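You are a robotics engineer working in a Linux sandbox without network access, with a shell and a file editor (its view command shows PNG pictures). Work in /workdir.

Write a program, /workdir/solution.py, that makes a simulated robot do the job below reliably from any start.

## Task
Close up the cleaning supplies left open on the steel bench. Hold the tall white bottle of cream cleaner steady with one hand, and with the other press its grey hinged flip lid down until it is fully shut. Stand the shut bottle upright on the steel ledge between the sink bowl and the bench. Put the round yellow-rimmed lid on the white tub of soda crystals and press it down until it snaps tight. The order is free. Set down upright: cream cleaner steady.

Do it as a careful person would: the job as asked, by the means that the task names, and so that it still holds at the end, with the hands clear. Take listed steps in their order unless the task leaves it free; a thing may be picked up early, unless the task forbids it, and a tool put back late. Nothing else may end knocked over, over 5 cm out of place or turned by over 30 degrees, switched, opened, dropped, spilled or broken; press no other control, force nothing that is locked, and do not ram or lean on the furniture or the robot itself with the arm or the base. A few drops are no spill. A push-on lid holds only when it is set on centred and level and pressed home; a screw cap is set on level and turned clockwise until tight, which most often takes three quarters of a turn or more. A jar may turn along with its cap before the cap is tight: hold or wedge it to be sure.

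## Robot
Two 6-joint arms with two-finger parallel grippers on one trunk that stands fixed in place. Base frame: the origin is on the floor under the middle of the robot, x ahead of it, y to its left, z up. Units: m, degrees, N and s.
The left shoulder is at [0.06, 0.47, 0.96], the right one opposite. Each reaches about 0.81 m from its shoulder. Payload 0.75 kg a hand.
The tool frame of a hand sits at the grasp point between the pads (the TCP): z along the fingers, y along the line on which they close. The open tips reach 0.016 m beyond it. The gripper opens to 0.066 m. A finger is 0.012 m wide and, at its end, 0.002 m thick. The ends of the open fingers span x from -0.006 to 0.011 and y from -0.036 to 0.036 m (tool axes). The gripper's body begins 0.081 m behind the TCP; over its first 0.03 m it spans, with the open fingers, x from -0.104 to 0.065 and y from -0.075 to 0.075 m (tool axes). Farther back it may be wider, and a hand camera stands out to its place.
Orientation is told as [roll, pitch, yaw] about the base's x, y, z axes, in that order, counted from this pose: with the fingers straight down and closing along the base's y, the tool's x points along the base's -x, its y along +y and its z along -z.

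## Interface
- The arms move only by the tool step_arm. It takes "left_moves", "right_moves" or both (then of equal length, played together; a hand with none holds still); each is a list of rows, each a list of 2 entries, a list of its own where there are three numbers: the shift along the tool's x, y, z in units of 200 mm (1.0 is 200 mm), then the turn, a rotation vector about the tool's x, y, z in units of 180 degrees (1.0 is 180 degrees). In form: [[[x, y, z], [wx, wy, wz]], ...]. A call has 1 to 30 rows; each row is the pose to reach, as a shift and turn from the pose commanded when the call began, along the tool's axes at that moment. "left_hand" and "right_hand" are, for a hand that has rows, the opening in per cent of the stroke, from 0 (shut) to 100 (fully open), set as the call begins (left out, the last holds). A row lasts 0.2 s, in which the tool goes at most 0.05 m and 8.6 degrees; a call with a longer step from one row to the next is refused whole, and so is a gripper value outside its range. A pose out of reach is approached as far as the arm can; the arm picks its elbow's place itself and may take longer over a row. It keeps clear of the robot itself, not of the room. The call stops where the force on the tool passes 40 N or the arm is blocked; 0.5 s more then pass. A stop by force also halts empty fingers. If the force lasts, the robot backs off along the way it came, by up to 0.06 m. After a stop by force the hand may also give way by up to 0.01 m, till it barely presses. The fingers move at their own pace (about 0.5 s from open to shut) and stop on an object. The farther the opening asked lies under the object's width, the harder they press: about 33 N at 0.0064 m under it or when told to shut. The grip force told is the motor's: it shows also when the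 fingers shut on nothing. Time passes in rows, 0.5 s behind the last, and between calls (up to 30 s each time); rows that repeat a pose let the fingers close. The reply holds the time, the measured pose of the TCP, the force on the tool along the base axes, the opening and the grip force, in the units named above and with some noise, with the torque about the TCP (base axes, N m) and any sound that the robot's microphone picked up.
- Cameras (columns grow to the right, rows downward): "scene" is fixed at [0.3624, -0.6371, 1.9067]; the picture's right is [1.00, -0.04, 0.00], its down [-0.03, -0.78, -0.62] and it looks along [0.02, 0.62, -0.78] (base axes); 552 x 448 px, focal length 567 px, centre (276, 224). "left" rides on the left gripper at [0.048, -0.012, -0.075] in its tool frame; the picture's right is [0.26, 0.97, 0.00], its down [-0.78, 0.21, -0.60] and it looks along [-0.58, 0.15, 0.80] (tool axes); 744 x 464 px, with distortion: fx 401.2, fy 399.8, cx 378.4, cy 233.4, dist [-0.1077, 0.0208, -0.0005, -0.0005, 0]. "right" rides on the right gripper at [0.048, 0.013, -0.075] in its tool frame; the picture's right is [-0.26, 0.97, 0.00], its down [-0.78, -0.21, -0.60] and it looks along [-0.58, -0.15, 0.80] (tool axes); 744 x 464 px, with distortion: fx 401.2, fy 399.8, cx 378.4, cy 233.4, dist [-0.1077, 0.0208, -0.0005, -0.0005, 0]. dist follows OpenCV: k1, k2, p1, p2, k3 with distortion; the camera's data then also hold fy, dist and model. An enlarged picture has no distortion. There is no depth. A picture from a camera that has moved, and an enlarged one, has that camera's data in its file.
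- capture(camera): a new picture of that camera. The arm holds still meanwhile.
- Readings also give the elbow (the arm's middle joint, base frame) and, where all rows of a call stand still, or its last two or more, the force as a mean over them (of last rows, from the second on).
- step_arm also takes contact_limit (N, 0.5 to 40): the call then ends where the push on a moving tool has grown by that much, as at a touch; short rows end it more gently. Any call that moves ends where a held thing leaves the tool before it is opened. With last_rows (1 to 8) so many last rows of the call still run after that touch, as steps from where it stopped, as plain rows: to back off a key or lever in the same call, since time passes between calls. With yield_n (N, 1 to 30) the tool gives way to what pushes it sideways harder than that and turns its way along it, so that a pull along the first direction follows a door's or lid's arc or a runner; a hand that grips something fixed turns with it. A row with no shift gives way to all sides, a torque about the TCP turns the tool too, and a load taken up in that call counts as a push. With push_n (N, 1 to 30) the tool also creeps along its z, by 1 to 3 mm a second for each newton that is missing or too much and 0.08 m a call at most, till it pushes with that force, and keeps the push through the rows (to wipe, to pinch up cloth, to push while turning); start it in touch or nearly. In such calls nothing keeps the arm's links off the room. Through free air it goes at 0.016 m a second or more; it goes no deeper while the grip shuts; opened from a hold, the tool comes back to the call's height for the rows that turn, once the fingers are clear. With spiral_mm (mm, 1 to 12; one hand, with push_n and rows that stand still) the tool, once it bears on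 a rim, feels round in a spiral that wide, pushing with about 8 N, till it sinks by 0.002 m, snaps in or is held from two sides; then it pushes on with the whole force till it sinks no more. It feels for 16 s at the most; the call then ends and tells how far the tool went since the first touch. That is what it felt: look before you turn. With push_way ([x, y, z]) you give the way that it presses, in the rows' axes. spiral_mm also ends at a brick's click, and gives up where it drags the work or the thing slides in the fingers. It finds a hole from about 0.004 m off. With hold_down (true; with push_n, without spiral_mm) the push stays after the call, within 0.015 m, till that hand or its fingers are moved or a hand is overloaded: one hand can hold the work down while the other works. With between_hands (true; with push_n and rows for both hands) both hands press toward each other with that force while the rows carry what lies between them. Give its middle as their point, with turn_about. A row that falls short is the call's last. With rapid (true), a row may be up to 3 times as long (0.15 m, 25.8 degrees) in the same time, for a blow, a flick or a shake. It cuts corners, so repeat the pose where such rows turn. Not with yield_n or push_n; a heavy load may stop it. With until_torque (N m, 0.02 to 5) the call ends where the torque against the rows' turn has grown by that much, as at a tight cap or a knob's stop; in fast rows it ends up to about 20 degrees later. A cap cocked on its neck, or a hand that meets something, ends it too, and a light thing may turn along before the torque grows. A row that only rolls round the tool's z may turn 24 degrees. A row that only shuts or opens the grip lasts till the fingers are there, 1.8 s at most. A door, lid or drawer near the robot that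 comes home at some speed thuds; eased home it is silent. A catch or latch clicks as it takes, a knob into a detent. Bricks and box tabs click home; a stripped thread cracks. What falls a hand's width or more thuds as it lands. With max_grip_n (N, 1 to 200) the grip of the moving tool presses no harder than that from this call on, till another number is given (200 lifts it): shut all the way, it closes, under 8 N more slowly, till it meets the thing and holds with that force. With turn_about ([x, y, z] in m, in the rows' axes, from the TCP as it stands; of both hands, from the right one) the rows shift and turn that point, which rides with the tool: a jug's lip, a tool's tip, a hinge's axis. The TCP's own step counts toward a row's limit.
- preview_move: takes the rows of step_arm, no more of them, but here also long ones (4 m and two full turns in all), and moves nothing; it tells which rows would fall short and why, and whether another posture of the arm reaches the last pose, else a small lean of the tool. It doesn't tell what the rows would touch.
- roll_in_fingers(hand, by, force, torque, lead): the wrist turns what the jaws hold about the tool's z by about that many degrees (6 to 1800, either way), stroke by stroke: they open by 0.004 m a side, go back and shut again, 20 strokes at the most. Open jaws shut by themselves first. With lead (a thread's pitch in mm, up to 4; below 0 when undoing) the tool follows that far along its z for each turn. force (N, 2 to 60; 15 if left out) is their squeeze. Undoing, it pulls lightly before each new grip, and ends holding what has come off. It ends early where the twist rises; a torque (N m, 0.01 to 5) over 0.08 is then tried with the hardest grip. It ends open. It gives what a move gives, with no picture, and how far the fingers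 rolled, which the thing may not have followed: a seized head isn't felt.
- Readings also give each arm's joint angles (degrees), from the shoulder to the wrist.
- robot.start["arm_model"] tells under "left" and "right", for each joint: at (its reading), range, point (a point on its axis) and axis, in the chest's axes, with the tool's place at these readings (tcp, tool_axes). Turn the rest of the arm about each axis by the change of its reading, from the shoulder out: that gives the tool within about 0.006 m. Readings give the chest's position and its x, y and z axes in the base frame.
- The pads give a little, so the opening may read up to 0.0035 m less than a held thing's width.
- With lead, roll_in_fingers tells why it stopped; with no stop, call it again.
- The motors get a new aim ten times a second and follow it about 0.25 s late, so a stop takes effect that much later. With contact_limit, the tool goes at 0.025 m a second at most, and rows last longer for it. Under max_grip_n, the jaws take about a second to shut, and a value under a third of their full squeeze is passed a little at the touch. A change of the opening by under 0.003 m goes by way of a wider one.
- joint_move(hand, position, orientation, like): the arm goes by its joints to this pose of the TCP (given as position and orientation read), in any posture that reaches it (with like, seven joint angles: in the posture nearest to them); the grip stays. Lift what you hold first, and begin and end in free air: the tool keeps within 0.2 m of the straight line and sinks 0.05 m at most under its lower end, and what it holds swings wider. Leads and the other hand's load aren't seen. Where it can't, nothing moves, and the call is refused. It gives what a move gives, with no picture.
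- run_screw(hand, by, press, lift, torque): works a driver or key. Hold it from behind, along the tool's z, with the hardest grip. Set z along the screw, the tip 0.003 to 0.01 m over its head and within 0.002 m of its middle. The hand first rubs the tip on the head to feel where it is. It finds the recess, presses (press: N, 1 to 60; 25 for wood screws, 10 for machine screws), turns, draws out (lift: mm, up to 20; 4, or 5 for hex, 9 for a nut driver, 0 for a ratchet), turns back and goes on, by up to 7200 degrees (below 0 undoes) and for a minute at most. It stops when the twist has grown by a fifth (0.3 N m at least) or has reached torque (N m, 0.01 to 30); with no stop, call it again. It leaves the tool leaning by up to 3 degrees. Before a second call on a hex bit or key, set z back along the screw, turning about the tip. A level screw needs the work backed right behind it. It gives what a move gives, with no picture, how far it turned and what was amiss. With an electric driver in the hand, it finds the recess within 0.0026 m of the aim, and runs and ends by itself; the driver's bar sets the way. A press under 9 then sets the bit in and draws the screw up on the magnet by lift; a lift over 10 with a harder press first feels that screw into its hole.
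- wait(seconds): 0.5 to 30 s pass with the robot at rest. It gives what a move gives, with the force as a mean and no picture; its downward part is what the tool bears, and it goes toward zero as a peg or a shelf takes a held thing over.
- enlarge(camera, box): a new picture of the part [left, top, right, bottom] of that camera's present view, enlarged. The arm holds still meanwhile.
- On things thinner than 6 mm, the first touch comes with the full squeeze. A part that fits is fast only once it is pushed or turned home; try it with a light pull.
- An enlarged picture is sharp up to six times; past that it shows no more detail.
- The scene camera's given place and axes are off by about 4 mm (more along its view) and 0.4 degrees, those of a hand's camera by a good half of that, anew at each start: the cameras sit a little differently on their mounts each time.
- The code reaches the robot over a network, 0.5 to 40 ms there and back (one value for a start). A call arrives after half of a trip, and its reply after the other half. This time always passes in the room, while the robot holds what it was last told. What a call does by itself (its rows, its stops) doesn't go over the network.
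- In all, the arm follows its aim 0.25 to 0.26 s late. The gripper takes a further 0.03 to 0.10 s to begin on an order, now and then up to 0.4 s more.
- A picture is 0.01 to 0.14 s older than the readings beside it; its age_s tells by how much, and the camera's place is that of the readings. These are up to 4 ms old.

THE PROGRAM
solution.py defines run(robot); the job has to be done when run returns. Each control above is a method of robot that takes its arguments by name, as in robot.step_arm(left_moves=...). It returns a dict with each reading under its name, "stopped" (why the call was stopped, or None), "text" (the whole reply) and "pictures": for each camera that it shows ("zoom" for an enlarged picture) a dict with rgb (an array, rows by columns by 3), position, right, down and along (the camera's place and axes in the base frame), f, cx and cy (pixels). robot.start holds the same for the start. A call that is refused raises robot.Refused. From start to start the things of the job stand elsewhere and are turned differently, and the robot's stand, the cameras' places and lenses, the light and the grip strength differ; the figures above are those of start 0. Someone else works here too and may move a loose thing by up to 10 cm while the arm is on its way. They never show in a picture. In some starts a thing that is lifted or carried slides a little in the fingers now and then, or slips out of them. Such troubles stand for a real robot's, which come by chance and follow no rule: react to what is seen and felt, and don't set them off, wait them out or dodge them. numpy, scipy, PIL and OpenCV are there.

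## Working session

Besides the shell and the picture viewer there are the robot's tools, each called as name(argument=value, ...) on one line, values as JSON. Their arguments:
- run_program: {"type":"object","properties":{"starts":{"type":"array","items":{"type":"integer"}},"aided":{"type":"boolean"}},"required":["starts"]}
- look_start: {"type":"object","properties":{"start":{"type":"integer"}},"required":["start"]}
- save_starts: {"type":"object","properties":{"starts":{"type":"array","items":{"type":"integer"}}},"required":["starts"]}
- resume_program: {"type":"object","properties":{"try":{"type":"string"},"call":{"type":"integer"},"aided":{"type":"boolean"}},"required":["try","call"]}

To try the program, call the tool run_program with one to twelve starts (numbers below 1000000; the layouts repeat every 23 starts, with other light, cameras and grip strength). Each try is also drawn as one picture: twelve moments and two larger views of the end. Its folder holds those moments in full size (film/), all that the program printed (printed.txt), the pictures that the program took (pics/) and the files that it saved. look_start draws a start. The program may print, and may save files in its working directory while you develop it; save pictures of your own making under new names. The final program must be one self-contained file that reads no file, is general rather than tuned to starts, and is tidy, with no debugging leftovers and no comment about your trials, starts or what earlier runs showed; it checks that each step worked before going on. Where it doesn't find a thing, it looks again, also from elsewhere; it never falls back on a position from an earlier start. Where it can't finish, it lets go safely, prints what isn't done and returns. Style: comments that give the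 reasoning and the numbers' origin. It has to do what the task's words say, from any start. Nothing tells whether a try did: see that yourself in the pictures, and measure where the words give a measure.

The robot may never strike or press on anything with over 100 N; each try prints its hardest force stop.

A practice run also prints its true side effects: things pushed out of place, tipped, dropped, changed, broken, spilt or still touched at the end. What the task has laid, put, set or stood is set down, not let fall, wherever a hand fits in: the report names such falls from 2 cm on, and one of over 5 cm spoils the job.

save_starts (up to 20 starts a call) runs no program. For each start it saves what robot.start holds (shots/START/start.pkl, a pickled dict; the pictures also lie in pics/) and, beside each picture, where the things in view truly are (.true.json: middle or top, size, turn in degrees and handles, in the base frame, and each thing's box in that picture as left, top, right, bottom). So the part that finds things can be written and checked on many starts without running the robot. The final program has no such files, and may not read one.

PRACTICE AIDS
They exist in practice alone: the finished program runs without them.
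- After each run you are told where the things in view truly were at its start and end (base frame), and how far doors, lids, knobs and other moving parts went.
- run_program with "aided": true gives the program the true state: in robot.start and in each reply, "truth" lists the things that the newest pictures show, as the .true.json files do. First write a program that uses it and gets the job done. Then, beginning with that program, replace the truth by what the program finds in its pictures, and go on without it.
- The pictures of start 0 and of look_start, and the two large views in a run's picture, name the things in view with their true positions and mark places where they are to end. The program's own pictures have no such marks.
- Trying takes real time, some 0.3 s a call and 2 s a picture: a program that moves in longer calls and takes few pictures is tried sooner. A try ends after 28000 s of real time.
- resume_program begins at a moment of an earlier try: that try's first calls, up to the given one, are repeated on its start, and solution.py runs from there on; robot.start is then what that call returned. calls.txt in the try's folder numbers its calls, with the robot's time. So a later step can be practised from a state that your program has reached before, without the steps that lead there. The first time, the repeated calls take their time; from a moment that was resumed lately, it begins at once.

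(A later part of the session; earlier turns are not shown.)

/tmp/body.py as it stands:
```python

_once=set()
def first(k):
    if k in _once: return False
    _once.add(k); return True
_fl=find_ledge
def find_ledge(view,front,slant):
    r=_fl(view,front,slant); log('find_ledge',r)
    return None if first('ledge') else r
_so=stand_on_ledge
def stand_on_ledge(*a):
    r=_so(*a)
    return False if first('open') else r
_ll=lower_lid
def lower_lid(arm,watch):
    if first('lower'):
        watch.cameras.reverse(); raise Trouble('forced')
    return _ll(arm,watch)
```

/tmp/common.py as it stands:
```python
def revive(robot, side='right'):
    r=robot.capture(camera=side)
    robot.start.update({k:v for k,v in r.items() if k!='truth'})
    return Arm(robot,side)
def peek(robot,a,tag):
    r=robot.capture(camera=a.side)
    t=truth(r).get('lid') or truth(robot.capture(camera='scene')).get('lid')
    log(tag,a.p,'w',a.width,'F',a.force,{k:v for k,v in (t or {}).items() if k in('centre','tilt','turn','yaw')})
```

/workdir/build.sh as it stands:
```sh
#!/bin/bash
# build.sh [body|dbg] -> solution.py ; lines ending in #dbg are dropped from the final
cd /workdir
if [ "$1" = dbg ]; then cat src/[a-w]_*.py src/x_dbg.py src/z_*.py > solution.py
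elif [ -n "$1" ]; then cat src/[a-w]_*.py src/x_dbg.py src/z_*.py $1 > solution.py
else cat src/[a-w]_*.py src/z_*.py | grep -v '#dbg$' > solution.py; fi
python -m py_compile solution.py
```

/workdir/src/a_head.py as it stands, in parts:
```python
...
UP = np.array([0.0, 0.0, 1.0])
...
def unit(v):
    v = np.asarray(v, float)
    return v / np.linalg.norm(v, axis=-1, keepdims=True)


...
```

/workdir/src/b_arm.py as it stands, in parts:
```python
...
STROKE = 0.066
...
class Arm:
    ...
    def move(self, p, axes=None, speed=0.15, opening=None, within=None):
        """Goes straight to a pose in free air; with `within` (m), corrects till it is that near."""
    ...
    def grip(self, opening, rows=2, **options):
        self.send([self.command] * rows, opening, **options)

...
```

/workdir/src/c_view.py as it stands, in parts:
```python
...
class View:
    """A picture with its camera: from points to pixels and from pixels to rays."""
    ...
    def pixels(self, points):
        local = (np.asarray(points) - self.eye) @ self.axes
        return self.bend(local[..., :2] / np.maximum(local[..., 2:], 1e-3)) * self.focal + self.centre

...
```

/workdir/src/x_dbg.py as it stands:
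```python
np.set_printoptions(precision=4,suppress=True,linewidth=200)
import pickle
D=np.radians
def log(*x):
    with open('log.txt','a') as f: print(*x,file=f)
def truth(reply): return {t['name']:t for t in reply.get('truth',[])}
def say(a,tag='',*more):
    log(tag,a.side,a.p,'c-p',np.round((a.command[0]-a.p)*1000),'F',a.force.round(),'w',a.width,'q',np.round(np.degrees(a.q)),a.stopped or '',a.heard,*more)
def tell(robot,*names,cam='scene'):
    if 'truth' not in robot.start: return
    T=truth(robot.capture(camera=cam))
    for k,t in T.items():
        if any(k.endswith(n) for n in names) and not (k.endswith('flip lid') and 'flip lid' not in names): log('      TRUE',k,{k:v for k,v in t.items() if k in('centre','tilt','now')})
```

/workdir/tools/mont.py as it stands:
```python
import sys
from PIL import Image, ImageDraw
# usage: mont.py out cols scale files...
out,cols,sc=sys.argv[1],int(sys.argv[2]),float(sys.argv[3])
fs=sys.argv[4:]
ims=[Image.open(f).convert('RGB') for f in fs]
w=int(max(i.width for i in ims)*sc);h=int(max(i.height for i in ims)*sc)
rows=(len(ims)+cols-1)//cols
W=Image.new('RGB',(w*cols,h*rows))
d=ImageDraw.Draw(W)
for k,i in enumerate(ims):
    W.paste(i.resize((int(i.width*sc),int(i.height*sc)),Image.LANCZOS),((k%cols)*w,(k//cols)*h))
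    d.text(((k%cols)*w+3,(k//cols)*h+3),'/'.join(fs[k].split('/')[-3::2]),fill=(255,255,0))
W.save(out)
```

run_program(starts=[86,87,88,89,90,91,92,93,94,95,96,97])

```text
start 86: the program ran to its end; ended at 165 s after 109 calls; force stops 0; side effects: none; picture: runs/048_start86/film.png
truly, at the start (base frame, m): cream cleaner bottle middle [0.432, -0.069, 1.036], turned 80.0 degrees; cream cleaner flip lid middle [0.421, -0.075, 1.193], turned to 50.0 degrees (shut 0.0, open 165.0); sink ledge top [0.69, 0.195, 0.88], turned -90.0 degrees; soda crystals tub middle [0.471, -0.201, 0.942], turned 88.0 degrees; lid middle [0.47, -0.33, 0.893], turned -90.0 degrees
truly, at the end (base frame, m): cream cleaner bottle middle [0.675, 0.177, 1.028], turned 111.0 degrees; cream cleaner flip lid middle [0.675, 0.177, 1.177], turned to -0.0 degrees (shut 0.0, open 165.0); soda crystals tub middle [0.474, -0.2, 0.942], turned 88.0 degrees; folding stool middle [0.099, 0.612, 0.518], turned -90.0 degrees
truly, parts that move: cream cleaner flip lid turns from 0 (shut) to 165 (open) degrees: 50 at the start, -0 to 50 on the way, -0 at the end; dish soap dispenser push pad slides from 0 (shut) to 12 (open) mm: -0 at the start, -0 to -0 on the way, -0 at the end; spray trigger turns from 0 (shut) to 20 (open) degrees: -0 at the start, -0 to -0 on the way, -0 at the end; tap lever turns from 0 (shut) to 38 (open) degrees: 0 at the start, 0 to 0 on the way, 0 at the end; tap spout turns from -55 (shut) to 55 (open) degrees: 0 at the start, 0 to 0 on the way, 0 at the end; glasswasher start button slides from 0 (shut) to 2 (open) mm: -0 at the start, -0 to -0 on the way, -0 at the end; glasswasher program dial turns from 0 (shut) to 240 (open) degrees: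 0 at the start, 0 to 0 on the way, 0 at the end; top drawer slides from 0 (shut) to 420 (open) mm: 0 at the start, 0 to 0 on the way, 0 at the end
All done.

start 87: the program ran to its end; ended at 200 s after 127 calls; force stops 0; side effects: none; picture: runs/048_start87/film.png
truly, at the start (base frame, m): cream cleaner bottle middle [0.49, 0.076, 1.036], turned -2.0 degrees; cream cleaner flip lid middle [0.483, 0.086, 1.193], turned to 50.0 degrees (shut 0.0, open 165.0); sink ledge top [0.59, 0.245, 0.88], turned -90.0 degrees; soda crystals tub middle [0.362, -0.144, 0.942], turned 5.0 degrees; lid middle [0.37, -0.28, 0.893], turned -90.0 degrees; teaspoon middle [0.53, -0.585, 0.895], turned -88.0 degrees; dish brush middle [0.578, -0.48, 0.908], turned 86.0 degrees
truly, at the end (base frame, m): cream cleaner bottle middle [0.59, 0.236, 1.028], turned 7.0 degrees; cream cleaner flip lid middle [0.59, 0.236, 1.177], turned to -0.0 degrees (shut 0.0, open 165.0); sink ledge top [0.59, 0.245, 0.88], turned -90.0 degrees; soda crystals tub middle [0.366, -0.144, 0.942], turned 7.0 degrees; teaspoon middle [0.53, -0.585, 0.895], turned -88.0 degrees; cereal bowl middle [0.585, -0.73, 0.922], turned -90.0 degrees
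truly, parts that move: cream cleaner flip lid turns from 0 (shut) to 165 (open) degrees: 50 at the start, -0 to 50 on the way, -0 at the end; dish soap dispenser push pad slides from 0 (shut) to 12 (open) mm: -0 at the start, -0 to -0 on the way, -0 at the end; tap lever turns from 0 (shut) to 38 (open) degrees: 0 at the start, 0 to 0 on the way, 0 at the end; tap spout turns from -55 (shut) to 55 (open) degrees: 0 at the start, 0 to 0 on the way, 0 at the end; spray trigger turns from 0 (shut) to 20 (open) degrees: -0 at the start, -0 to -0 on the way, -0 at the end; top drawer slides from 0 (shut) to 420 (open) mm: 0 at the start, 0 to 0 on the way, 0 at the end
All done.

start 88: the program ran to its end; ended at 205 s after 124 calls; force stops 0; side effects: none; picture: runs/048_start88/film.png
truly, at the start (base frame, m): cream cleaner bottle middle [0.513, 0.085, 1.036], turned 54.0 degrees; cream cleaner flip lid middle [0.501, 0.085, 1.193], turned to 50.0 degrees (shut 0.0, open 165.0); sink ledge top [0.64, 0.245, 0.88], turned -90.0 degrees; soda crystals tub middle [0.387, -0.108, 0.942], turned 132.0 degrees; lid middle [0.42, -0.28, 0.893], turned -90.0 degrees; teaspoon middle [0.58, -0.585, 0.895], turned -88.0 degrees; dish brush middle [0.628, -0.48, 0.908], turned 86.0 degrees
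truly, at the end (base frame, m): cream cleaner bottle middle [0.638, 0.243, 1.028], turned 70.0 degrees; cream cleaner flip lid middle [0.638, 0.243, 1.177], turned to -0.0 degrees (shut 0.0, open 165.0); soda crystals tub middle [0.389, -0.108, 0.942], turned 132.0 degrees; teaspoon middle [0.58, -0.585, 0.895], turned -88.0 degrees
truly, parts that move: cream cleaner flip lid turns from 0 (shut) to 165 (open) degrees: 50 at the start, -0 to 50 on the way, -0 at the end; dish soap dispenser push pad slides from 0 (shut) to 12 (open) mm: -0 at the start, -0 to -0 on the way, -0 at the end; spray trigger turns from 0 (shut) to 20 (open) degrees: -0 at the start, -0 to -0 on the way, -0 at the end; tap spout turns from -55 (shut) to 55 (open) degrees: 0 at the start, 0 to 0 on the way, 0 at the end; top drawer slides from 0 (shut) to 420 (open) mm: 0 at the start, 0 to 0 on the way, 0 at the end; glasswasher program dial turns from 0 (shut) to 240 (open) degrees: 0 at the start, 0 to 0 on the way, 0 at the end; glasswasher power button slides from 0 (shut) to 2 (open) mm: -0 at the start, -0 to -0 on the way, -0 at the end
All done.

start 89: the program ran to its end; ended at 186 s after 109 calls; force stops 0; side effects: none; picture: runs/048_start89/film.png
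truly, at the start (base frame, m): cream cleaner bottle middle [0.375, -0.027, 1.036], turned -87.0 degrees; cream cleaner flip lid middle [0.384, -0.019, 1.193], turned to 50.0 degrees (shut 0.0, open 165.0); sink ledge top [0.64, 0.295, 0.88], turned -90.0 degrees; soda crystals tub middle [0.48, -0.08, 0.942], turned -87.0 degrees; lid middle [0.42, -0.23, 0.893], turned -90.0 degrees; teaspoon middle [0.58, -0.535, 0.895], turned -88.0 degrees; dish brush middle [0.628, -0.43, 0.908], turned 86.0 degrees
truly, at the end (base frame, m): cream cleaner bottle middle [0.634, 0.284, 1.028], turned -46.0 degrees; cream cleaner flip lid middle [0.634, 0.283, 1.177], turned to -0.0 degrees (shut 0.0, open 165.0); soda crystals tub middle [0.482, -0.078, 0.942], turned -87.0 degrees; teaspoon middle [0.58, -0.535, 0.895], turned -88.0 degrees; folding stool middle [0.049, 0.712, 0.518], turned -90.0 degrees
truly, parts that move: cream cleaner flip lid turns from 0 (shut) to 165 (open) degrees: 50 at the start, -0 to 50 on the way, -0 at the end; dish soap dispenser push pad slides from 0 (shut) to 12 (open) mm: -0 at the start, -0 to -0 on the way, -0 at the end; spray trigger turns from 0 (shut) to 20 (open) degrees: -0 at the start, -0 to -0 on the way, -0 at the end; tap lever turns from 0 (shut) to 38 (open) degrees: 0 at the start, 0 to 0 on the way, 0 at the end; tap spout turns from -55 (shut) to 55 (open) degrees: 0 at the start, 0 to 0 on the way, 0 at the end; glasswasher program dial turns from 0 (shut) to 240 (open) degrees: 0 at the start, 0 to 0 on the way, 0 at the end; glasswasher power button slides from 0 (shut) to 2 (open) mm: -0 at the start, -0 to -0 on the way, -0 at the end
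All done.

start 90: the program ran to its end; ended at 160 s after 111 calls; force stops 0; side effects: none; picture: runs/048_start90/film.png
truly, at the start (base frame, m): cream cleaner bottle middle [0.35, -0.001, 1.036], turned -113.0 degrees; cream cleaner flip lid middle [0.362, 0.002, 1.193], turned to 50.0 degrees (shut 0.0, open 165.0); sink ledge top [0.64, 0.195, 0.88], turned -90.0 degrees; soda crystals tub middle [0.422, -0.179, 0.942], turned 169.0 degrees; lid middle [0.42, -0.33, 0.893], turned -90.0 degrees; dish brush middle [0.628, -0.53, 0.908], turned 86.0 degrees; teaspoon middle [0.58, -0.635, 0.895], turned -88.0 degrees
truly, at the end (base frame, m): cream cleaner bottle middle [0.653, 0.19, 1.028], turned -84.0 degrees; cream cleaner flip lid middle [0.652, 0.19, 1.177], turned to -0.0 degrees (shut 0.0, open 165.0); sink ledge top [0.64, 0.195, 0.88], turned -90.0 degrees; soda crystals tub middle [0.423, -0.179, 0.942], turned 169.0 degrees; folding stool middle [0.049, 0.612, 0.518], turned -90.0 degrees; teaspoon middle [0.58, -0.635, 0.895], turned -88.0 degrees
truly, parts that move: cream cleaner flip lid turns from 0 (shut) to 165 (open) degrees: 50 at the start, -0 to 50 on the way, -0 at the end; dish soap dispenser push pad slides from 0 (shut) to 12 (open) mm: -0 at the start, -0 to -0 on the way, -0 at the end; spray trigger turns from 0 (shut) to 20 (open) degrees: -0 at the start, -0 to -0 on the way, -0 at the end; tap spout turns from -55 (shut) to 55 (open) degrees: 0 at the start, 0 to 0 on the way, 0 at the end; glasswasher program dial turns from 0 (shut) to 240 (open) degrees: 0 at the start, 0 to 0 on the way, 0 at the end
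All done.

start 91: the program ran to its end; ended at 247 s after 123 calls; force stops 0; side effects: none; picture: runs/048_start91/film.png
truly, at the start (base frame, m): cream cleaner bottle middle [0.533, 0.014, 1.036], turned -171.0 degrees; cream cleaner flip lid middle [0.542, 0.006, 1.193], turned to 50.0 degrees (shut 0.0, open 165.0); sink ledge top [0.64, 0.195, 0.88], turned -90.0 degrees; soda crystals tub middle [0.393, -0.126, 0.942], turned 25.0 degrees; lid middle [0.42, -0.33, 0.893], turned -90.0 degrees; dish brush middle [0.628, -0.53, 0.908], turned 86.0 degrees; teaspoon middle [0.58, -0.635, 0.895], turned -88.0 degrees
truly, at the end (base frame, m): cream cleaner bottle middle [0.624, 0.212, 1.028], turned -139.0 degrees; cream cleaner flip lid middle [0.623, 0.212, 1.177], turned to -0.0 degrees (shut 0.0, open 165.0); sink ledge top [0.64, 0.195, 0.88], turned -90.0 degrees; soda crystals tub middle [0.395, -0.126, 0.942], turned 25.0 degrees; folding stool middle [0.049, 0.612, 0.518], turned -90.0 degrees
truly, parts that move: cream cleaner flip lid turns from 0 (shut) to 165 (open) degrees: 50 at the start, -0 to 50 on the way, -0 at the end; dish soap dispenser push pad slides from 0 (shut) to 12 (open) mm: -0 at the start, -0 to -0 on the way, -0 at the end; spray trigger turns from 0 (shut) to 20 (open) degrees: -0 at the start, -0 to -0 on the way, -0 at the end; tap spout turns from -55 (shut) to 55 (open) degrees: 0 at the start, 0 to 0 on the way, 0 at the end; tap lever turns from 0 (shut) to 38 (open) degrees: 0 at the start, 0 to 0 on the way, 0 at the end
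All done.

start 92: the program ran to its end; ended at 172 s after 112 calls; force stops 0; side effects: none; picture: runs/048_start92/film.png
truly, at the start (base frame, m): cream cleaner bottle middle [0.472, -0.05, 1.036], turned -175.0 degrees; cream cleaner flip lid middle [0.48, -0.059, 1.193], turned to 50.0 degrees (shut 0.0, open 165.0); soda crystals tub middle [0.53, -0.15, 0.942], turned -90.0 degrees; lid middle [0.47, -0.28, 0.893], turned -90.0 degrees; teaspoon middle [0.63, -0.585, 0.895], turned -88.0 degrees
truly, at the end (base frame, m): cream cleaner bottle middle [0.684, 0.271, 1.028], turned -134.0 degrees; cream cleaner flip lid middle [0.683, 0.271, 1.177], turned to -0.0 degrees (shut 0.0, open 165.0); sink ledge top [0.69, 0.245, 0.88], turned -90.0 degrees; soda crystals tub middle [0.531, -0.15, 0.942], turned -90.0 degrees; folding stool middle [0.099, 0.662, 0.518], turned -90.0 degrees
truly, parts that move: cream cleaner flip lid turns from 0 (shut) to 165 (open) degrees: 50 at the start, -0 to 50 on the way, -0 at the end; dish soap dispenser push pad slides from 0 (shut) to 12 (open) mm: -0 at the start, -0 to -0 on the way, -0 at the end; spray trigger turns from 0 (shut) to 20 (open) degrees: -0 at the start, -0 to -0 on the way, -0 at the end; tap lever turns from 0 (shut) to 38 (open) degrees: 0 at the start, 0 to 0 on the way, 0 at the end; tap spout turns from -55 (shut) to 55 (open) degrees: 0 at the start, 0 to 0 on the way, 0 at the end; glasswasher start button slides from 0 (shut) to 2 (open) mm: -0 at the start, -0 to -0 on the way, -0 at the end; top drawer slides from 0 (shut) to 420 (open) mm: 0 at the start, 0 to 0 on the way, 0 at the end; glasswasher program dial turns from 0 (shut) to 240 (open) degrees: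 0 at the start, 0 to 0 on the way, 0 at the end
All done.

start 93: the program ran to its end; ended at 168 s after 102 calls; force stops 0; side effects: none; picture: runs/048_start93/film.png
truly, at the start (base frame, m): cream cleaner bottle middle [0.36, 0.032, 1.036], turned 147.0 degrees; cream cleaner flip lid middle [0.361, 0.02, 1.193], turned to 50.0 degrees (shut 0.0, open 165.0); sink ledge top [0.59, 0.245, 0.88], turned -90.0 degrees; soda crystals tub middle [0.389, -0.103, 0.942], turned 105.0 degrees; lid middle [0.37, -0.28, 0.893], turned -90.0 degrees; dish brush middle [0.578, -0.48, 0.908], turned 86.0 degrees; teaspoon middle [0.53, -0.585, 0.895], turned -88.0 degrees
truly, at the end (base frame, m): cream cleaner bottle middle [0.595, 0.253, 1.028], turned -179.0 degrees; cream cleaner flip lid middle [0.595, 0.253, 1.177], turned to -0.0 degrees (shut 0.0, open 165.0); sink ledge top [0.59, 0.245, 0.88], turned -90.0 degrees; soda crystals tub middle [0.391, -0.101, 0.942], turned 105.0 degrees; teaspoon middle [0.53, -0.585, 0.895], turned -88.0 degrees; cereal bowl middle [0.585, -0.73, 0.922], turned -90.0 degrees; folding stool middle [-0.001, 0.662, 0.518], turned -90.0 degrees
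truly, parts that move: cream cleaner flip lid turns from 0 (shut) to 165 (open) degrees: 50 at the start, -0 to 50 on the way, -0 at the end; dish soap dispenser push pad slides from 0 (shut) to 12 (open) mm: -0 at the start, -0 to -0 on the way, -0 at the end; spray trigger turns from 0 (shut) to 20 (open) degrees: -0 at the start, -0 to -0 on the way, -0 at the end; tap lever turns from 0 (shut) to 38 (open) degrees: 0 at the start, 0 to 0 on the way, 0 at the end; tap spout turns from -55 (shut) to 55 (open) degrees: 0 at the start, 0 to 0 on the way, 0 at the end; glasswasher program dial turns from 0 (shut) to 240 (open) degrees: 0 at the start, 0 to 0 on the way, 0 at the end
All done.

start 94: the program ran to its end; ended at 164 s after 101 calls; force stops 0; side effects: none; picture: runs/048_start94/film.png
truly, at the start (base frame, m): cream cleaner bottle middle [0.441, 0.019, 1.036], turned -128.0 degrees; cream cleaner flip lid middle [0.453, 0.019, 1.193], turned to 50.0 degrees (shut 0.0, open 165.0); soda crystals tub middle [0.349, -0.135, 0.942], turned 0.0 degrees; lid middle [0.42, -0.28, 0.893], turned -90.0 degrees; teaspoon middle [0.58, -0.585, 0.895], turned -88.0 degrees; dish brush middle [0.628, -0.48, 0.908], turned 86.0 degrees
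truly, at the end (base frame, m): cream cleaner bottle middle [0.641, 0.249, 1.028], turned -92.0 degrees; cream cleaner flip lid middle [0.64, 0.249, 1.177], turned to -0.0 degrees (shut 0.0, open 165.0); soda crystals tub middle [0.349, -0.135, 0.942], turned 0.0 degrees; folding stool middle [0.049, 0.662, 0.518], turned -90.0 degrees
truly, parts that move: cream cleaner flip lid turns from 0 (shut) to 165 (open) degrees: 50 at the start, -0 to 50 on the way, -0 at the end; dish soap dispenser push pad slides from 0 (shut) to 12 (open) mm: -0 at the start, -0 to -0 on the way, -0 at the end; tap spout turns from -55 (shut) to 55 (open) degrees: 0 at the start, 0 to 0 on the way, 0 at the end; spray trigger turns from 0 (shut) to 20 (open) degrees: -0 at the start, -0 to -0 on the way, -0 at the end; glasswasher start button slides from 0 (shut) to 2 (open) mm: -0 at the start, -0 to -0 on the way, -0 at the end; glasswasher program dial turns from 0 (shut) to 240 (open) degrees: 0 at the start, 0 to 0 on the way, 0 at the end
All done.

start 95: the program ran to its end; ended at 215 s after 175 calls; force stops 0; side effects: none; picture: runs/048_start95/film.png
truly, at the start (base frame, m): cream cleaner bottle middle [0.416, 0.089, 1.036], turned -179.0 degrees; cream cleaner flip lid middle [0.424, 0.079, 1.193], turned to 50.0 degrees (shut 0.0, open 165.0); sink ledge top [0.59, 0.295, 0.88], turned -90.0 degrees; soda crystals tub middle [0.37, -0.062, 0.942], turned -161.0 degrees; teaspoon middle [0.53, -0.535, 0.895], turned -88.0 degrees; lid middle [0.37, -0.23, 0.893], turned -90.0 degrees; dish brush middle [0.578, -0.43, 0.908], turned 86.0 degrees; cereal bowl middle [0.585, -0.68, 0.922], turned -90.0 degrees
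truly, at the end (base frame, m): cream cleaner bottle middle [0.587, 0.296, 1.028], turned -150.0 degrees; cream cleaner flip lid middle [0.587, 0.296, 1.177], turned to -0.0 degrees (shut 0.0, open 165.0); soda crystals tub middle [0.37, -0.062, 0.942], turned -162.0 degrees; teaspoon middle [0.53, -0.535, 0.895], turned -88.0 degrees; cereal bowl middle [0.585, -0.68, 0.922], turned -90.0 degrees
truly, parts that move: cream cleaner flip lid turns from 0 (shut) to 165 (open) degrees: 50 at the start, -0 to 50 on the way, -0 at the end; dish soap dispenser push pad slides from 0 (shut) to 12 (open) mm: -0 at the start, -0 to -0 on the way, -0 at the end; spray trigger turns from 0 (shut) to 20 (open) degrees: -0 at the start, -0 to -0 on the way, -0 at the end; tap spout turns from -55 (shut) to 55 (open) degrees: 0 at the start, 0 to 0 on the way, 0 at the end
close_tub: the lid does not lie on the tub
close_tub: the tub's lid is not to be seen on the bench
close_tub: the tub's lid is not to be seen on the bench
close_tub: the tub's lid is not to be seen on the bench
close_tub: the tub's lid is not to be seen on the bench
Not done: the tub is not closed

start 96: the program ran to its end; ended at 184 s after 101 calls; force stops 0; side effects: none; picture: runs/048_start96/film.png
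truly, at the start (base frame, m): cream cleaner bottle middle [0.4, 0.021, 1.036], turned -22.0 degrees; cream cleaner flip lid middle [0.397, 0.033, 1.193], turned to 50.0 degrees (shut 0.0, open 165.0); sink ledge top [0.59, 0.245, 0.88], turned -90.0 degrees; soda crystals tub middle [0.359, -0.134, 0.942], turned -109.0 degrees; lid middle [0.37, -0.28, 0.893], turned -90.0 degrees; teaspoon middle [0.53, -0.585, 0.895], turned -88.0 degrees; dish brush middle [0.578, -0.48, 0.908], turned 86.0 degrees
truly, at the end (base frame, m): cream cleaner bottle middle [0.584, 0.227, 1.028], turned 4.0 degrees; cream cleaner flip lid middle [0.584, 0.227, 1.177], turned to -0.0 degrees (shut 0.0, open 165.0); soda crystals tub middle [0.36, -0.133, 0.942], turned -109.0 degrees; teaspoon middle [0.53, -0.585, 0.895], turned -88.0 degrees; cereal bowl middle [0.585, -0.73, 0.922], turned -90.0 degrees
truly, parts that move: cream cleaner flip lid turns from 0 (shut) to 165 (open) degrees: 50 at the start, -0 to 50 on the way, -0 at the end; dish soap dispenser push pad slides from 0 (shut) to 12 (open) mm: -0 at the start, -0 to -0 on the way, -0 at the end; tap spout turns from -55 (shut) to 55 (open) degrees: 0 at the start, 0 to 0 on the way, 0 at the end; spray trigger turns from 0 (shut) to 20 (open) degrees: -0 at the start, -0 to -0 on the way, -0 at the end; top drawer slides from 0 (shut) to 420 (open) mm: 0 at the start, 0 to 0 on the way, 0 at the end
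All done.

start 97: the program ran to its end; ended at 346 s after 180 calls; force stops 0; side effects: cream cleaner tipped; cream cleaner was dropped, not set down; cream cleaner bottle was let fall 12 cm into its place; picture: runs/048_start97/film.png
truly, at the start (base frame, m): cream cleaner bottle middle [0.396, 0.068, 1.036], turned -71.0 degrees; cream cleaner flip lid middle [0.403, 0.078, 1.193], turned to 50.0 degrees (shut 0.0, open 165.0); sink ledge top [0.69, 0.295, 0.88], turned -90.0 degrees; soda crystals tub middle [0.413, -0.092, 0.942], turned -5.0 degrees; lid middle [0.47, -0.23, 0.893], turned -90.0 degrees; teaspoon middle [0.63, -0.535, 0.895], turned -88.0 degrees
truly, at the end (base frame, m): cream cleaner bottle middle [0.512, 0.362, 0.907], turned -35.0 degrees; sink ledge top [0.69, 0.295, 0.88], turned -90.0 degrees; soda crystals tub middle [0.416, -0.091, 0.942], turned -5.0 degrees; folding stool middle [0.099, 0.712, 0.518], turned -90.0 degrees
truly, parts that move: cream cleaner flip lid turns from 0 (shut) to 165 (open) degrees: 50 at the start, -0 to 50 on the way, 17.4 at the end; glasswasher start button slides from 0 (shut) to 2 (open) mm: -0 at the start, -0 to -0 on the way, -0 at the end; glasswasher program dial turns from 0 (shut) to 240 (open) degrees: 0 at the start, 0 to 0 on the way, 0 at the end; glasswasher power button slides from 0 (shut) to 2 (open) mm: -0 at the start, -0 to -0 on the way, -0 at the end; top drawer slides from 0 (shut) to 420 (open) mm: 0 at the start, 0 to 0 on the way, 0 at the end
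close_bottle: the bottle slipped out of the fingers
close_bottle: the bottle is not where it was
close_bottle: the bottle is not where it was
close_bottle: no standing bottle is to be seen
close_bottle: the bottle is not where it was
close_bottle: the left arm cannot reach [ 0.54  -0.147  1.205]
Not done: the bottle has not been stood on the ledge
```

```bash
cd /workdir; awk '/^lifted/{f=1} f' runs/048_start95/log.txt | sed 's/np.float64//g; s/array//g' | head -40 | cut -c1-170; echo; grep -vE 'spot|match' runs/048_start97/log.txt | head -42 | cut -c1-190; ls runs/048_start95/pics | grep zoom.png | tr '\n' ' '
```

```text
lifted right [ 0.2736 -0.2256  1.0508] c-p [ 1. -1. 12.] F [-1. -0. -9.] w 0.0037 q [ 86.  -1. 132. -83.  93.  40.]  heard: click
  sight 0.02 [((0.71), ([0., 1.]))]
  watch: lid (([-41.7,   8. ,  56. ]), ([ 7. , -1.6]), 215)
  sight 0.02 [((0.71), ([0., 1.]))]
  watch: lid (([-41.6,   8.5,  56. ]), ([ 7. , -1.6]), 214)
  gap 46.8 miss [-15.    3.7   0. ]
  sight 0.02 [((0.64), ([0., 1.]))]
  watch: lid (([-27.2,   4.4,  34.9]), ([ 6.9, -1.4]), 214)
  gap 25.8 miss [-0.7 -0.4  0. ]
  sight 0.02 [((0.59), ([0., 1.]))]
  watch: lid (([-26. ,   4.6,  23.2]), ([ 6.9, -1.3]), 214)
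  gap 14.0 miss [ 0.5 -0.2  0. ]
laid right [ 0.3041 -0.0451  1.0029] c-p [-1.  0. -2.] F [1. 2. 8.] w 0.0029 q [ 84.  33.  91. -85.  91.  31.]  heard: click
  sight 0.02 [(np.float32(0.87), ([0., 1.]))]
  watch: lid None
TROUBLE close_tub: Trouble('the lid does not lie on the tub')
  sight 0.02 [(np.float32(0.86), ([0., 1.]))]
  watch: lid None
tub 0.9 (([ 0.3679, -0.0531,  0.987 ]), ([-0.0074, -0.0099,  0.9999]))
TROUBLE close_tub: Trouble("the tub's lid is not to be seen on the bench")
  sight 0.02 [(np.float32(0.89), ([0., 1.]))]
  watch: lid None
tub 0.9 (([ 0.3679, -0.0532,  0.9868]), ([-0.0074, -0.0096,  0.9999]))
TROUBLE close_tub: Trouble("the tub's lid is not to be seen on the bench")
  sight 0.02 [(np.float32(0.89), ([0., 1.]))]
  watch: lid None
tub 0.9 (([ 0.3678, -0.0532,  0.9868]), ([-0.0075, -0.0096,  0.9999]))
TROUBLE close_tub: Trouble("the tub's lid is not to be seen on the bench")
  sight 0.02 [(np.float32(0.89), ([0., 1.]))]
  watch: lid None
tub 0.9 (([ 0.3679, -0.0533,  0.9867]), ([-0.0078, -0.0095,  0.9999]))
TROUBLE close_tub: Trouble("the tub's lid is not to be seen on the bench")

edges [0.33] [0.5035]
ledge [0.685 0.308 0.88 ]
search -52 [0.4104 0.0699 1.1581]
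  collar left [0.396  0.0658 1.1524] in tool [-29.2 -14.3 158.5]
  collar right [0.3947 0.0616 1.1721] in tool [-47.8  -0.8 150.2]
  collar right [0.3987 0.0599 1.1686] in tool [ 3.3 -4.2 61.6]
  collar right [0.399  0.0593 1.1687] in tool [ 4.2  6.6 62.5]
  collar left [0.3881 0.0583 1.1572] in tool [-3.1 -9.7 60.1]
  collar left [0.3881 0.059  1.1551] in tool [ -1.5 -21.5  60.4]
hinge 52.0 open 50.0 1.38 dip 20.0
  collar left [0.3875 0.0567 1.1594] in tool [-1.8 -1.1 21.1]
grip left [0.3826 0.0627 1.1631] c-p [-5.  4. 18.] F [ 6. -6. -0.] w 0.0328 q [-51.  -5. 101.  -3.  14.   5.]  
swept right [0.3896 0.0456 1.2087] c-p [-6. -8. 26.] F [12. 17.  9.] w 0.0003 q [57. 13. 69.  1. 27. -1.]  heard: click
pressed right [0.3888 0.0432 1.2085] c-p [-3. -7. 18.] F [ 9. 13.  8.] w 0.0003 q [57. 12. 71.  2. 25. -2.]  heard: click 1.9
carry left [0.3824 0.0619 1.1811] c-p [-7.  8. 39.] F [  2.  -0. -16.] w 0.0306 q [-52.  -5.  98.  -1.  17.   3.]   18
carry left [0.3765 0.3052 1.1874] c-p [-5.  4. 11.] F [11. -9.  3.] w 0.0234 q [-27. -37. 124.  -1.  22.   2.]   24
TROUBLE close_bottle: Trouble('the bottle slipped out of the fingers')
search -52 [ 0.3882 -0.0773  1.124 ]
  collar left [ 0.4239 -0.2091  1.1124] in tool [-59.5 -18.1 299.8]
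TROUBLE close_bottle: Trouble('the bottle is not where it was')
search -52 [ 0.3757 -0.0493  1.1326]
  collar left [ 0.4202 -0.148   1.1156] in tool [-49.4 -31.4 276.6]
  collar left [ 0.4524 -0.2447  1.1132] in tool [-43.7 -23.3 270.5]
TROUBLE close_bottle: Trouble('the bottle is not where it was')
search -52 None
search -64 None
search -38 None
search -22 None
search -76 None
search -52 None
TROUBLE close_bottle: Trouble('no standing bottle is to be seen')
search -52 [ 0.3909 -0.0772  1.1239]
  collar left [ 0.4922 -0.0375  1.1865] in tool [-68.9 123.7 165.8]
TROUBLE close_bottle: Trouble('the bottle is not where it was')
search -52 [ 0.3759 -0.0489  1.1311]
  collar left [ 0.4119 -0.1929  1.1118] in tool [-64.4 -26.  307.8]
  collar left [ 0.3868 -0.1626  1.1532] in tool [-14.   -5.3 130.3]
  collar left [ 0.5594 -0.2012  1.1823] in tool [-66.7 123.4 166.7]
TROUBLE close_bottle: Trouble('the left arm cannot reach [ 0.54  -0.147  1.205]')
tub 0.9 (array([ 0.4068, -0.0904,  1.0045]), array([-0.0015, -0.0043,  1.    ]))
  lid [ 0.4668 -0.2284  0.8962] [ 0.9 -3.4] 240
edges [0.334] [0.3336]
015_zoom.png 082_zoom.png 110_zoom.png 111_zoom.png 113_zoom.png 115_zoom.png 126_zoom.png 129_zoom.png 131_zoom.png 147_zoom.png 149_zoom.png 165_zoom.png 167_zoom.png 183_zoom.png 185_zoom.png 
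```

View /workdir/runs/048_start97/film.png

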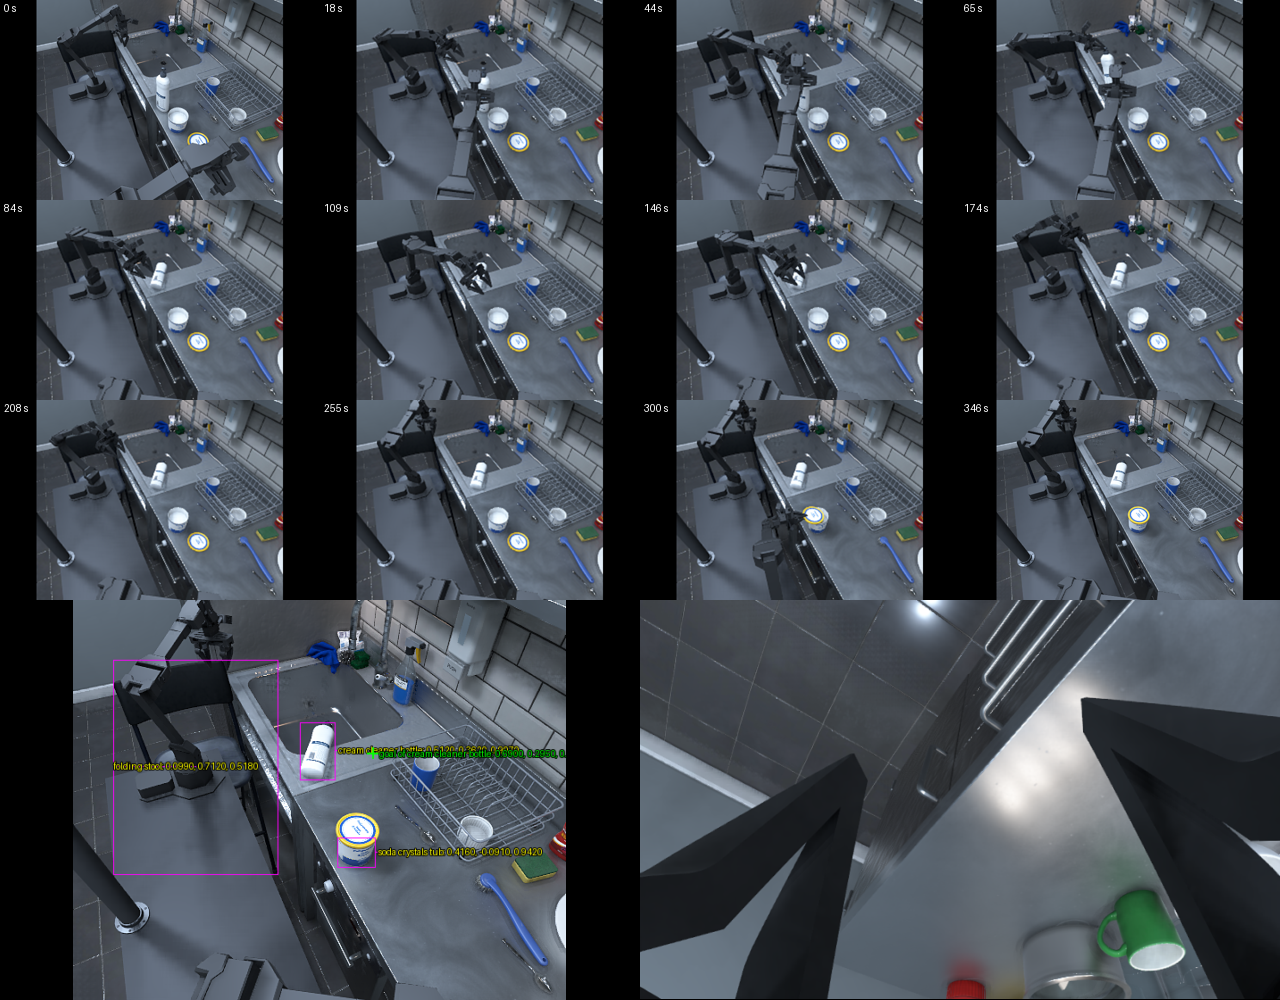

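```bash
cd /workdir && ls runs/048_start97/film/ | tr '\n' ' '; sed -n 30,50p runs/048_start97/calls.txt; python tools/mont.py view/m.png 3 1.0 runs/048_start95/pics/110_zoom.png runs/048_start95/pics/115_zoom.png runs/048_start95/pics/126_zoom.png; grep -B12 '^lifted' runs/048_start95/log.txt | cut -c1-170
```

```text
00_0s.png 01_18s.png 02_44s.png 03_65s.png 04_84s.png 05_109s.png 06_146s.png 07_174s.png 08_208s.png 09_255s.png 10_300s.png 11_346s.png 30 50.2 s step_arm
31 51.0 s step_arm
32 53.5 s step_arm
33 55.0 s step_arm
34 56.0 s step_arm
35 57.9 s step_arm
36 59.3 s step_arm
37 65.3 s step_arm
38 66.2 s step_arm
39 67.5 s step_arm
40 69.3 s step_arm
41 70.0 s step_arm
42 71.0 s step_arm
43 75.7 s step_arm
44 76.6 s step_arm
45 77.8 s step_arm
46 79.5 s step_arm
47 81.4 s step_arm
48 81.5 s capture
49 84.5 s step_arm
50 84.5 s capture
  lid [ 0.3658 -0.2215  0.897 ] [-0.3 -3.1] 204
edges [0.232 0.234] [0.544 0.544]
inset 132
  lid [ 0.3654 -0.2221  0.8964] [-0.  -2.1] 240
shoved right [ 0.3159 -0.2218  0.9105] c-p [-0.  1. 10.] F [10. 11. -1.] w 0.0398 q [ 50.  -0. 122. -14.  47.  59.]  heard: click [-109.   -0.   -0.]
  lid [ 0.2522 -0.2239  0.8963] [-0.5 -3.3] 187
edges [0.232] [0.3707]
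inset 18
  lid [ 0.2502 -0.2286  0.8889] [3.7 1.2] 214
  lid [ 0.2508 -0.2261  0.8889] [3.6 1.7] 176
at rim right [ 0.1992 -0.2137  0.8914] c-p [2. 1. 8.] F [-4. 11. -9.] w 0.0356 q [ 99.  18. 133. -63.  80.  60.]  heard: click [-0.7  0.1  0.1]
pinched right [ 0.2003 -0.2131  0.8936] c-p [1. 1. 5.] F [-3.  6. -4.] w 0.0115 q [ 98.  18. 133. -64.  80.  60.]  heard: click
lifted right [ 0.2736 -0.2256  1.0508] c-p [ 1. -1. 12.] F [-1. -0. -9.] w 0.0037 q [ 86.  -1. 132. -83.  93.  40.]  heard: click
```

View /workdir/view/m.png

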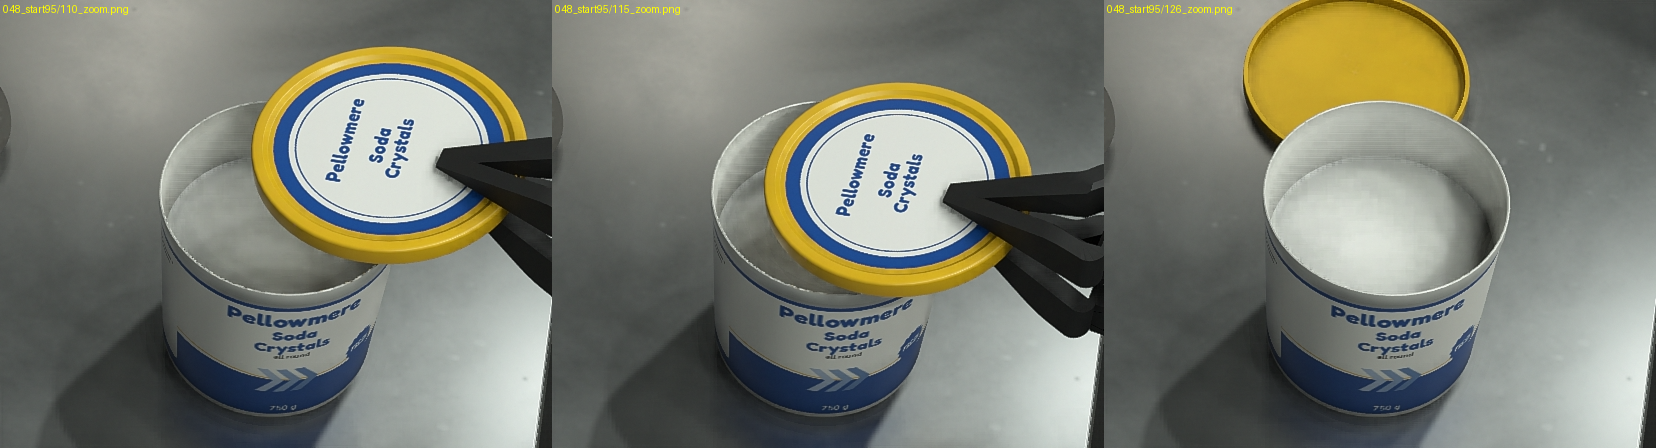

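View /workdir/runs/048_start95/film.png

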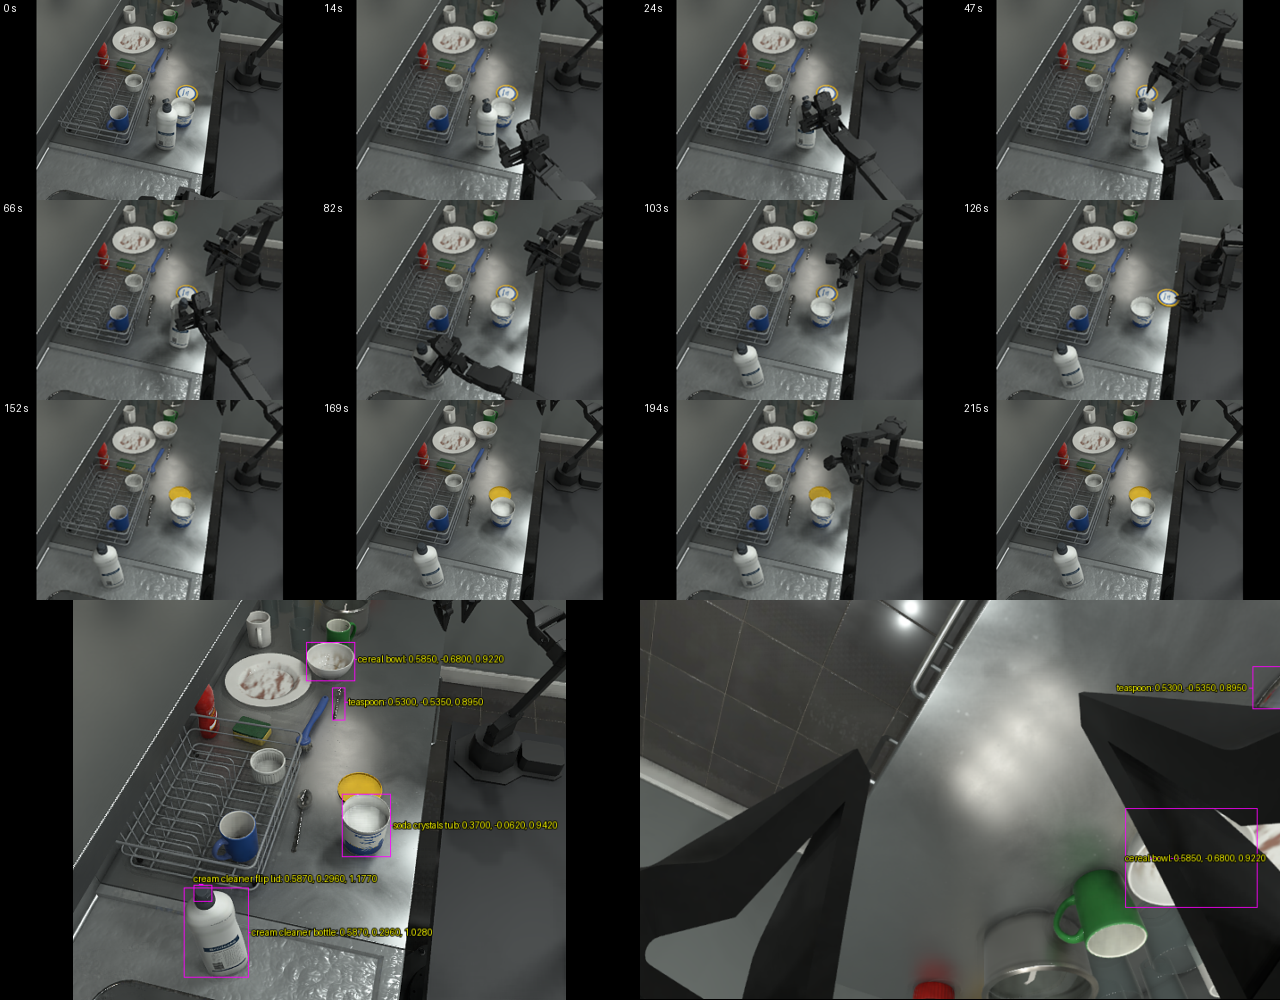

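```bash
cd /workdir && cat /tmp/common.py; sed -n 104,128p runs/048_start95/calls.txt; grep -h '^lifted' runs/04[0-8]_*/log.txt | grep -oE ' w [0-9.]+' | sort | uniq -c | tr '\n' ' '
```

```text
def revive(robot, side='right'):
    r=robot.capture(camera=side)
    robot.start.update({k:v for k,v in r.items() if k!='truth'})
    return Arm(robot,side)
def peek(robot,a,tag):
    r=robot.capture(camera=a.side)
    t=truth(r).get('lid') or truth(robot.capture(camera='scene')).get('lid')
    log(tag,a.p,'w',a.width,'F',a.force,{k:v for k,v in (t or {}).items() if k in('centre','tilt','turn','yaw')})
104 152.4 s enlarge
105 153.3 s step_arm
106 154.0 s step_arm
107 154.0 s enlarge
108 154.1 s capture
109 154.3 s enlarge
110 157.3 s step_arm
111 157.3 s capture
112 158.3 s step_arm
113 158.3 s capture
114 160.1 s step_arm
115 160.2 s capture
116 161.7 s step_arm
117 161.7 s capture
118 163.7 s step_arm
119 163.8 s capture
120 164.5 s step_arm
121 165.4 s step_arm
122 168.4 s step_arm
123 169.1 s step_arm
124 169.1 s enlarge
125 169.2 s capture
126 169.4 s enlarge
127 172.4 s step_arm
128 172.4 s capture
      1  w 0.0037       1  w 0.0042       2  w 0.0043       2  w 0.0045       1  w 0.0048       1  w 0.0049       1  w 0.005       5  w 0.0051       5  w 0.0052      10  w 0.0053      13  w 0.0054       7  w 0.0055      15  w 0.0056      11  w 0.0057       5  w 0.0058       1  w 0.0059       1  w 0.006       1  w 0.0062 
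```

```bash
cd /workdir && sed -n 80,103p runs/048_start95/calls.txt | tr '\n' ';'; for d in runs/04[0-8]_*; do echo $d $(grep -h '^lifted' $d/log.txt | grep -oE ' w [0-9.]+'|head -1) $(grep -h '^laid' $d/log.txt | grep -oE ' w [0-9.]+') $(grep -B8 '^lifted' $d/log.txt | grep '^  lid' | tail -1 | cut -d']' -f2) $(grep -B1 '^  gap' $d/log.txt | tail -2 | head -1 | sed 's/array//g'| cut -c14-90) ; done | sort -k3 | head -14
```

```text
80 121.0 s step_arm;81 121.0 s capture;82 122.0 s step_arm;83 122.0 s capture;84 123.3 s step_arm;85 124.2 s step_arm;86 126.4 s step_arm;87 128.1 s step_arm;88 131.0 s step_arm;89 133.6 s step_arm;90 133.6 s enlarge;91 133.7 s enlarge;92 135.6 s step_arm;93 135.6 s enlarge;94 136.6 s step_arm;95 136.7 s enlarge;96 138.5 s step_arm;97 139.5 s step_arm;98 140.4 s step_arm;99 141.3 s step_arm;100 143.0 s step_arm;101 145.2 s step_arm;102 146.7 s step_arm;103 152.4 s step_arm;runs/048_start95 w 0.0037 w 0.0029 [3.6 1.7 (([-26. , 4.6, 23.2]), ([ 6.9, -1.3]), 214)
runs/040_start45 w 0.0042 w 0.0042 [ 2.7 -3.4 (([-27.5, 7.3, 22.5]), ([7.9, 1.3]), 224)
runs/041_start51 w 0.0043 w 0.0043 [ 2.3 -0.3 (([-27. , 5.1, 23.2]), ([ 8.3, -1. ]), 221)
runs/045_start52 w 0.0043 w 0.0046 [-1.2 -3.5 (([-26.9, 3.9, 23.1]), ([8.1, 2.1]), 219)
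runs/040_start46 w 0.0045 w 0.0045 [1.3 0.1 (([-25.9, 6.4, 21.3]), ([10.1, 1.6]), 224)
runs/040_start51 w 0.0045 w 0.0046 [ 2.2 -0.4 (([-26.2, 6.1, 23.9]), ([ 8.8, -0.9]), 222)
runs/048_start97 w 0.0048 w 0.0048 [ 2.4 -1.1 (([-26.7, 6.7, 23.5]), ([ 9.1, -1. ]), 223)
runs/047_start84 w 0.0049 w 0.0049 [-3.4 -0.1 (([-27. , 3.1, 23.9]), ([12.3, -2.3]), 222)
runs/042_start63 w 0.005 w 0.005 [-2.6 -3.8 (([-26.5, 3.2, 28.4]), ([ 9.5, -4. ]), 226)
runs/040_start41 w 0.0051 w 0.0051 [ 1.5 -1.4 (([-26.8, 3. , 23.2]), ([8.7, 8.1]), 228)
runs/043_start73 w 0.0051 w 0.0052 [-1.1 0.3 (([-26.4, 1.3, 22.7]), ([9.9, 1.2]), 221)
runs/042_start60 w 0.0051 w 0.0052 [4.3 0.3 (([-27.4, 3.4, 21.1]), ([12.7, 0.4]), 226)
runs/041_start41 w 0.0051 w 0.0055 [ 1.5 -1.4 (([-26.6, 3.1, 24.1]), ([9.3, 1.4]), 227)
runs/047_start85 w 0.0052 w 0.0052 [ 0.2 -0.7 (([-26.7, 3.8, 22. ]), ([12.2, -3.4]), 226)
```

```bash
cd /workdir && cat /tmp/common.py > /tmp/body.py; cat >> /tmp/body.py <<'EOF'
def run(robot):
    arm=revive(robot)
    sc=View(robot.capture(camera='scene')['pictures']['scene'])
    px=sc.pixels(np.array([.32,-.05,1.0])); box=[int(x) for x in np.r_[px-60,px+60]]
    def shot(tag):
        robot.enlarge(camera='scene',box=box); peek(robot,arm,tag)
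    shot('laid')
    for opening in (0.02, 0.035, 0.05, STROKE):
        arm.grip(opening, rows=1); shot('open')
    back = -0.05 * unit(arm.axes[:, 2] * [1, 1, 0])
    p=arm.p.copy()
    for k in (.33,.66,1):
        arm.move(p + k*(back - 0.005 * UP), speed=0.05); shot('back')
    arm.move(arm.p+.05*UP); shot('up')
EOF
./build.sh /tmp/body.py
```

```text
(no output)
```

resume_program(try="048_start95", call=96, aided=true)

```text
start 95: the program ran to its end; ended at 147 s after 29 calls; force stops 0; side effects: tub with lid/cap is still touched; picture: runs/049_start95/film.png
truly, at the start (base frame, m): cream cleaner bottle middle [0.416, 0.089, 1.036], turned -179.0 degrees; cream cleaner flip lid middle [0.424, 0.079, 1.193], turned to 50.0 degrees (shut 0.0, open 165.0); sink ledge top [0.59, 0.295, 0.88], turned -90.0 degrees; soda crystals tub middle [0.37, -0.062, 0.942], turned -161.0 degrees; teaspoon middle [0.53, -0.535, 0.895], turned -88.0 degrees; lid middle [0.37, -0.23, 0.893], turned -90.0 degrees; dish brush middle [0.578, -0.43, 0.908], turned 86.0 degrees; cereal bowl middle [0.585, -0.68, 0.922], turned -90.0 degrees
truly, at the end (base frame, m): cream cleaner bottle middle [0.589, 0.297, 1.028], turned -149.0 degrees; cream cleaner flip lid middle [0.589, 0.298, 1.177], turned to -0.0 degrees (shut 0.0, open 165.0); soda crystals tub middle [0.37, -0.062, 0.942], turned -162.0 degrees; lid middle [0.309, -0.051, 1.019], turned -92.0 degrees; spoon middle [0.53, -0.08, 0.897], turned -86.0 degrees; mug middle [0.645, 0.06, 0.959], turned 60.0 degrees; ramekin middle [0.645, -0.2, 0.935], turned -90.0 degrees
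truly, parts that move: cream cleaner flip lid turns from 0 (shut) to 165 (open) degrees: 50 at the start, -0 to 50 on the way, -0 at the end; tap lever turns from 0 (shut) to 38 (open) degrees: 0 at the start, 0 to 0 on the way, 0 at the end; tap spout turns from -55 (shut) to 55 (open) degrees: 0 at the start, 0 to 0 on the way, 0 at the end
```

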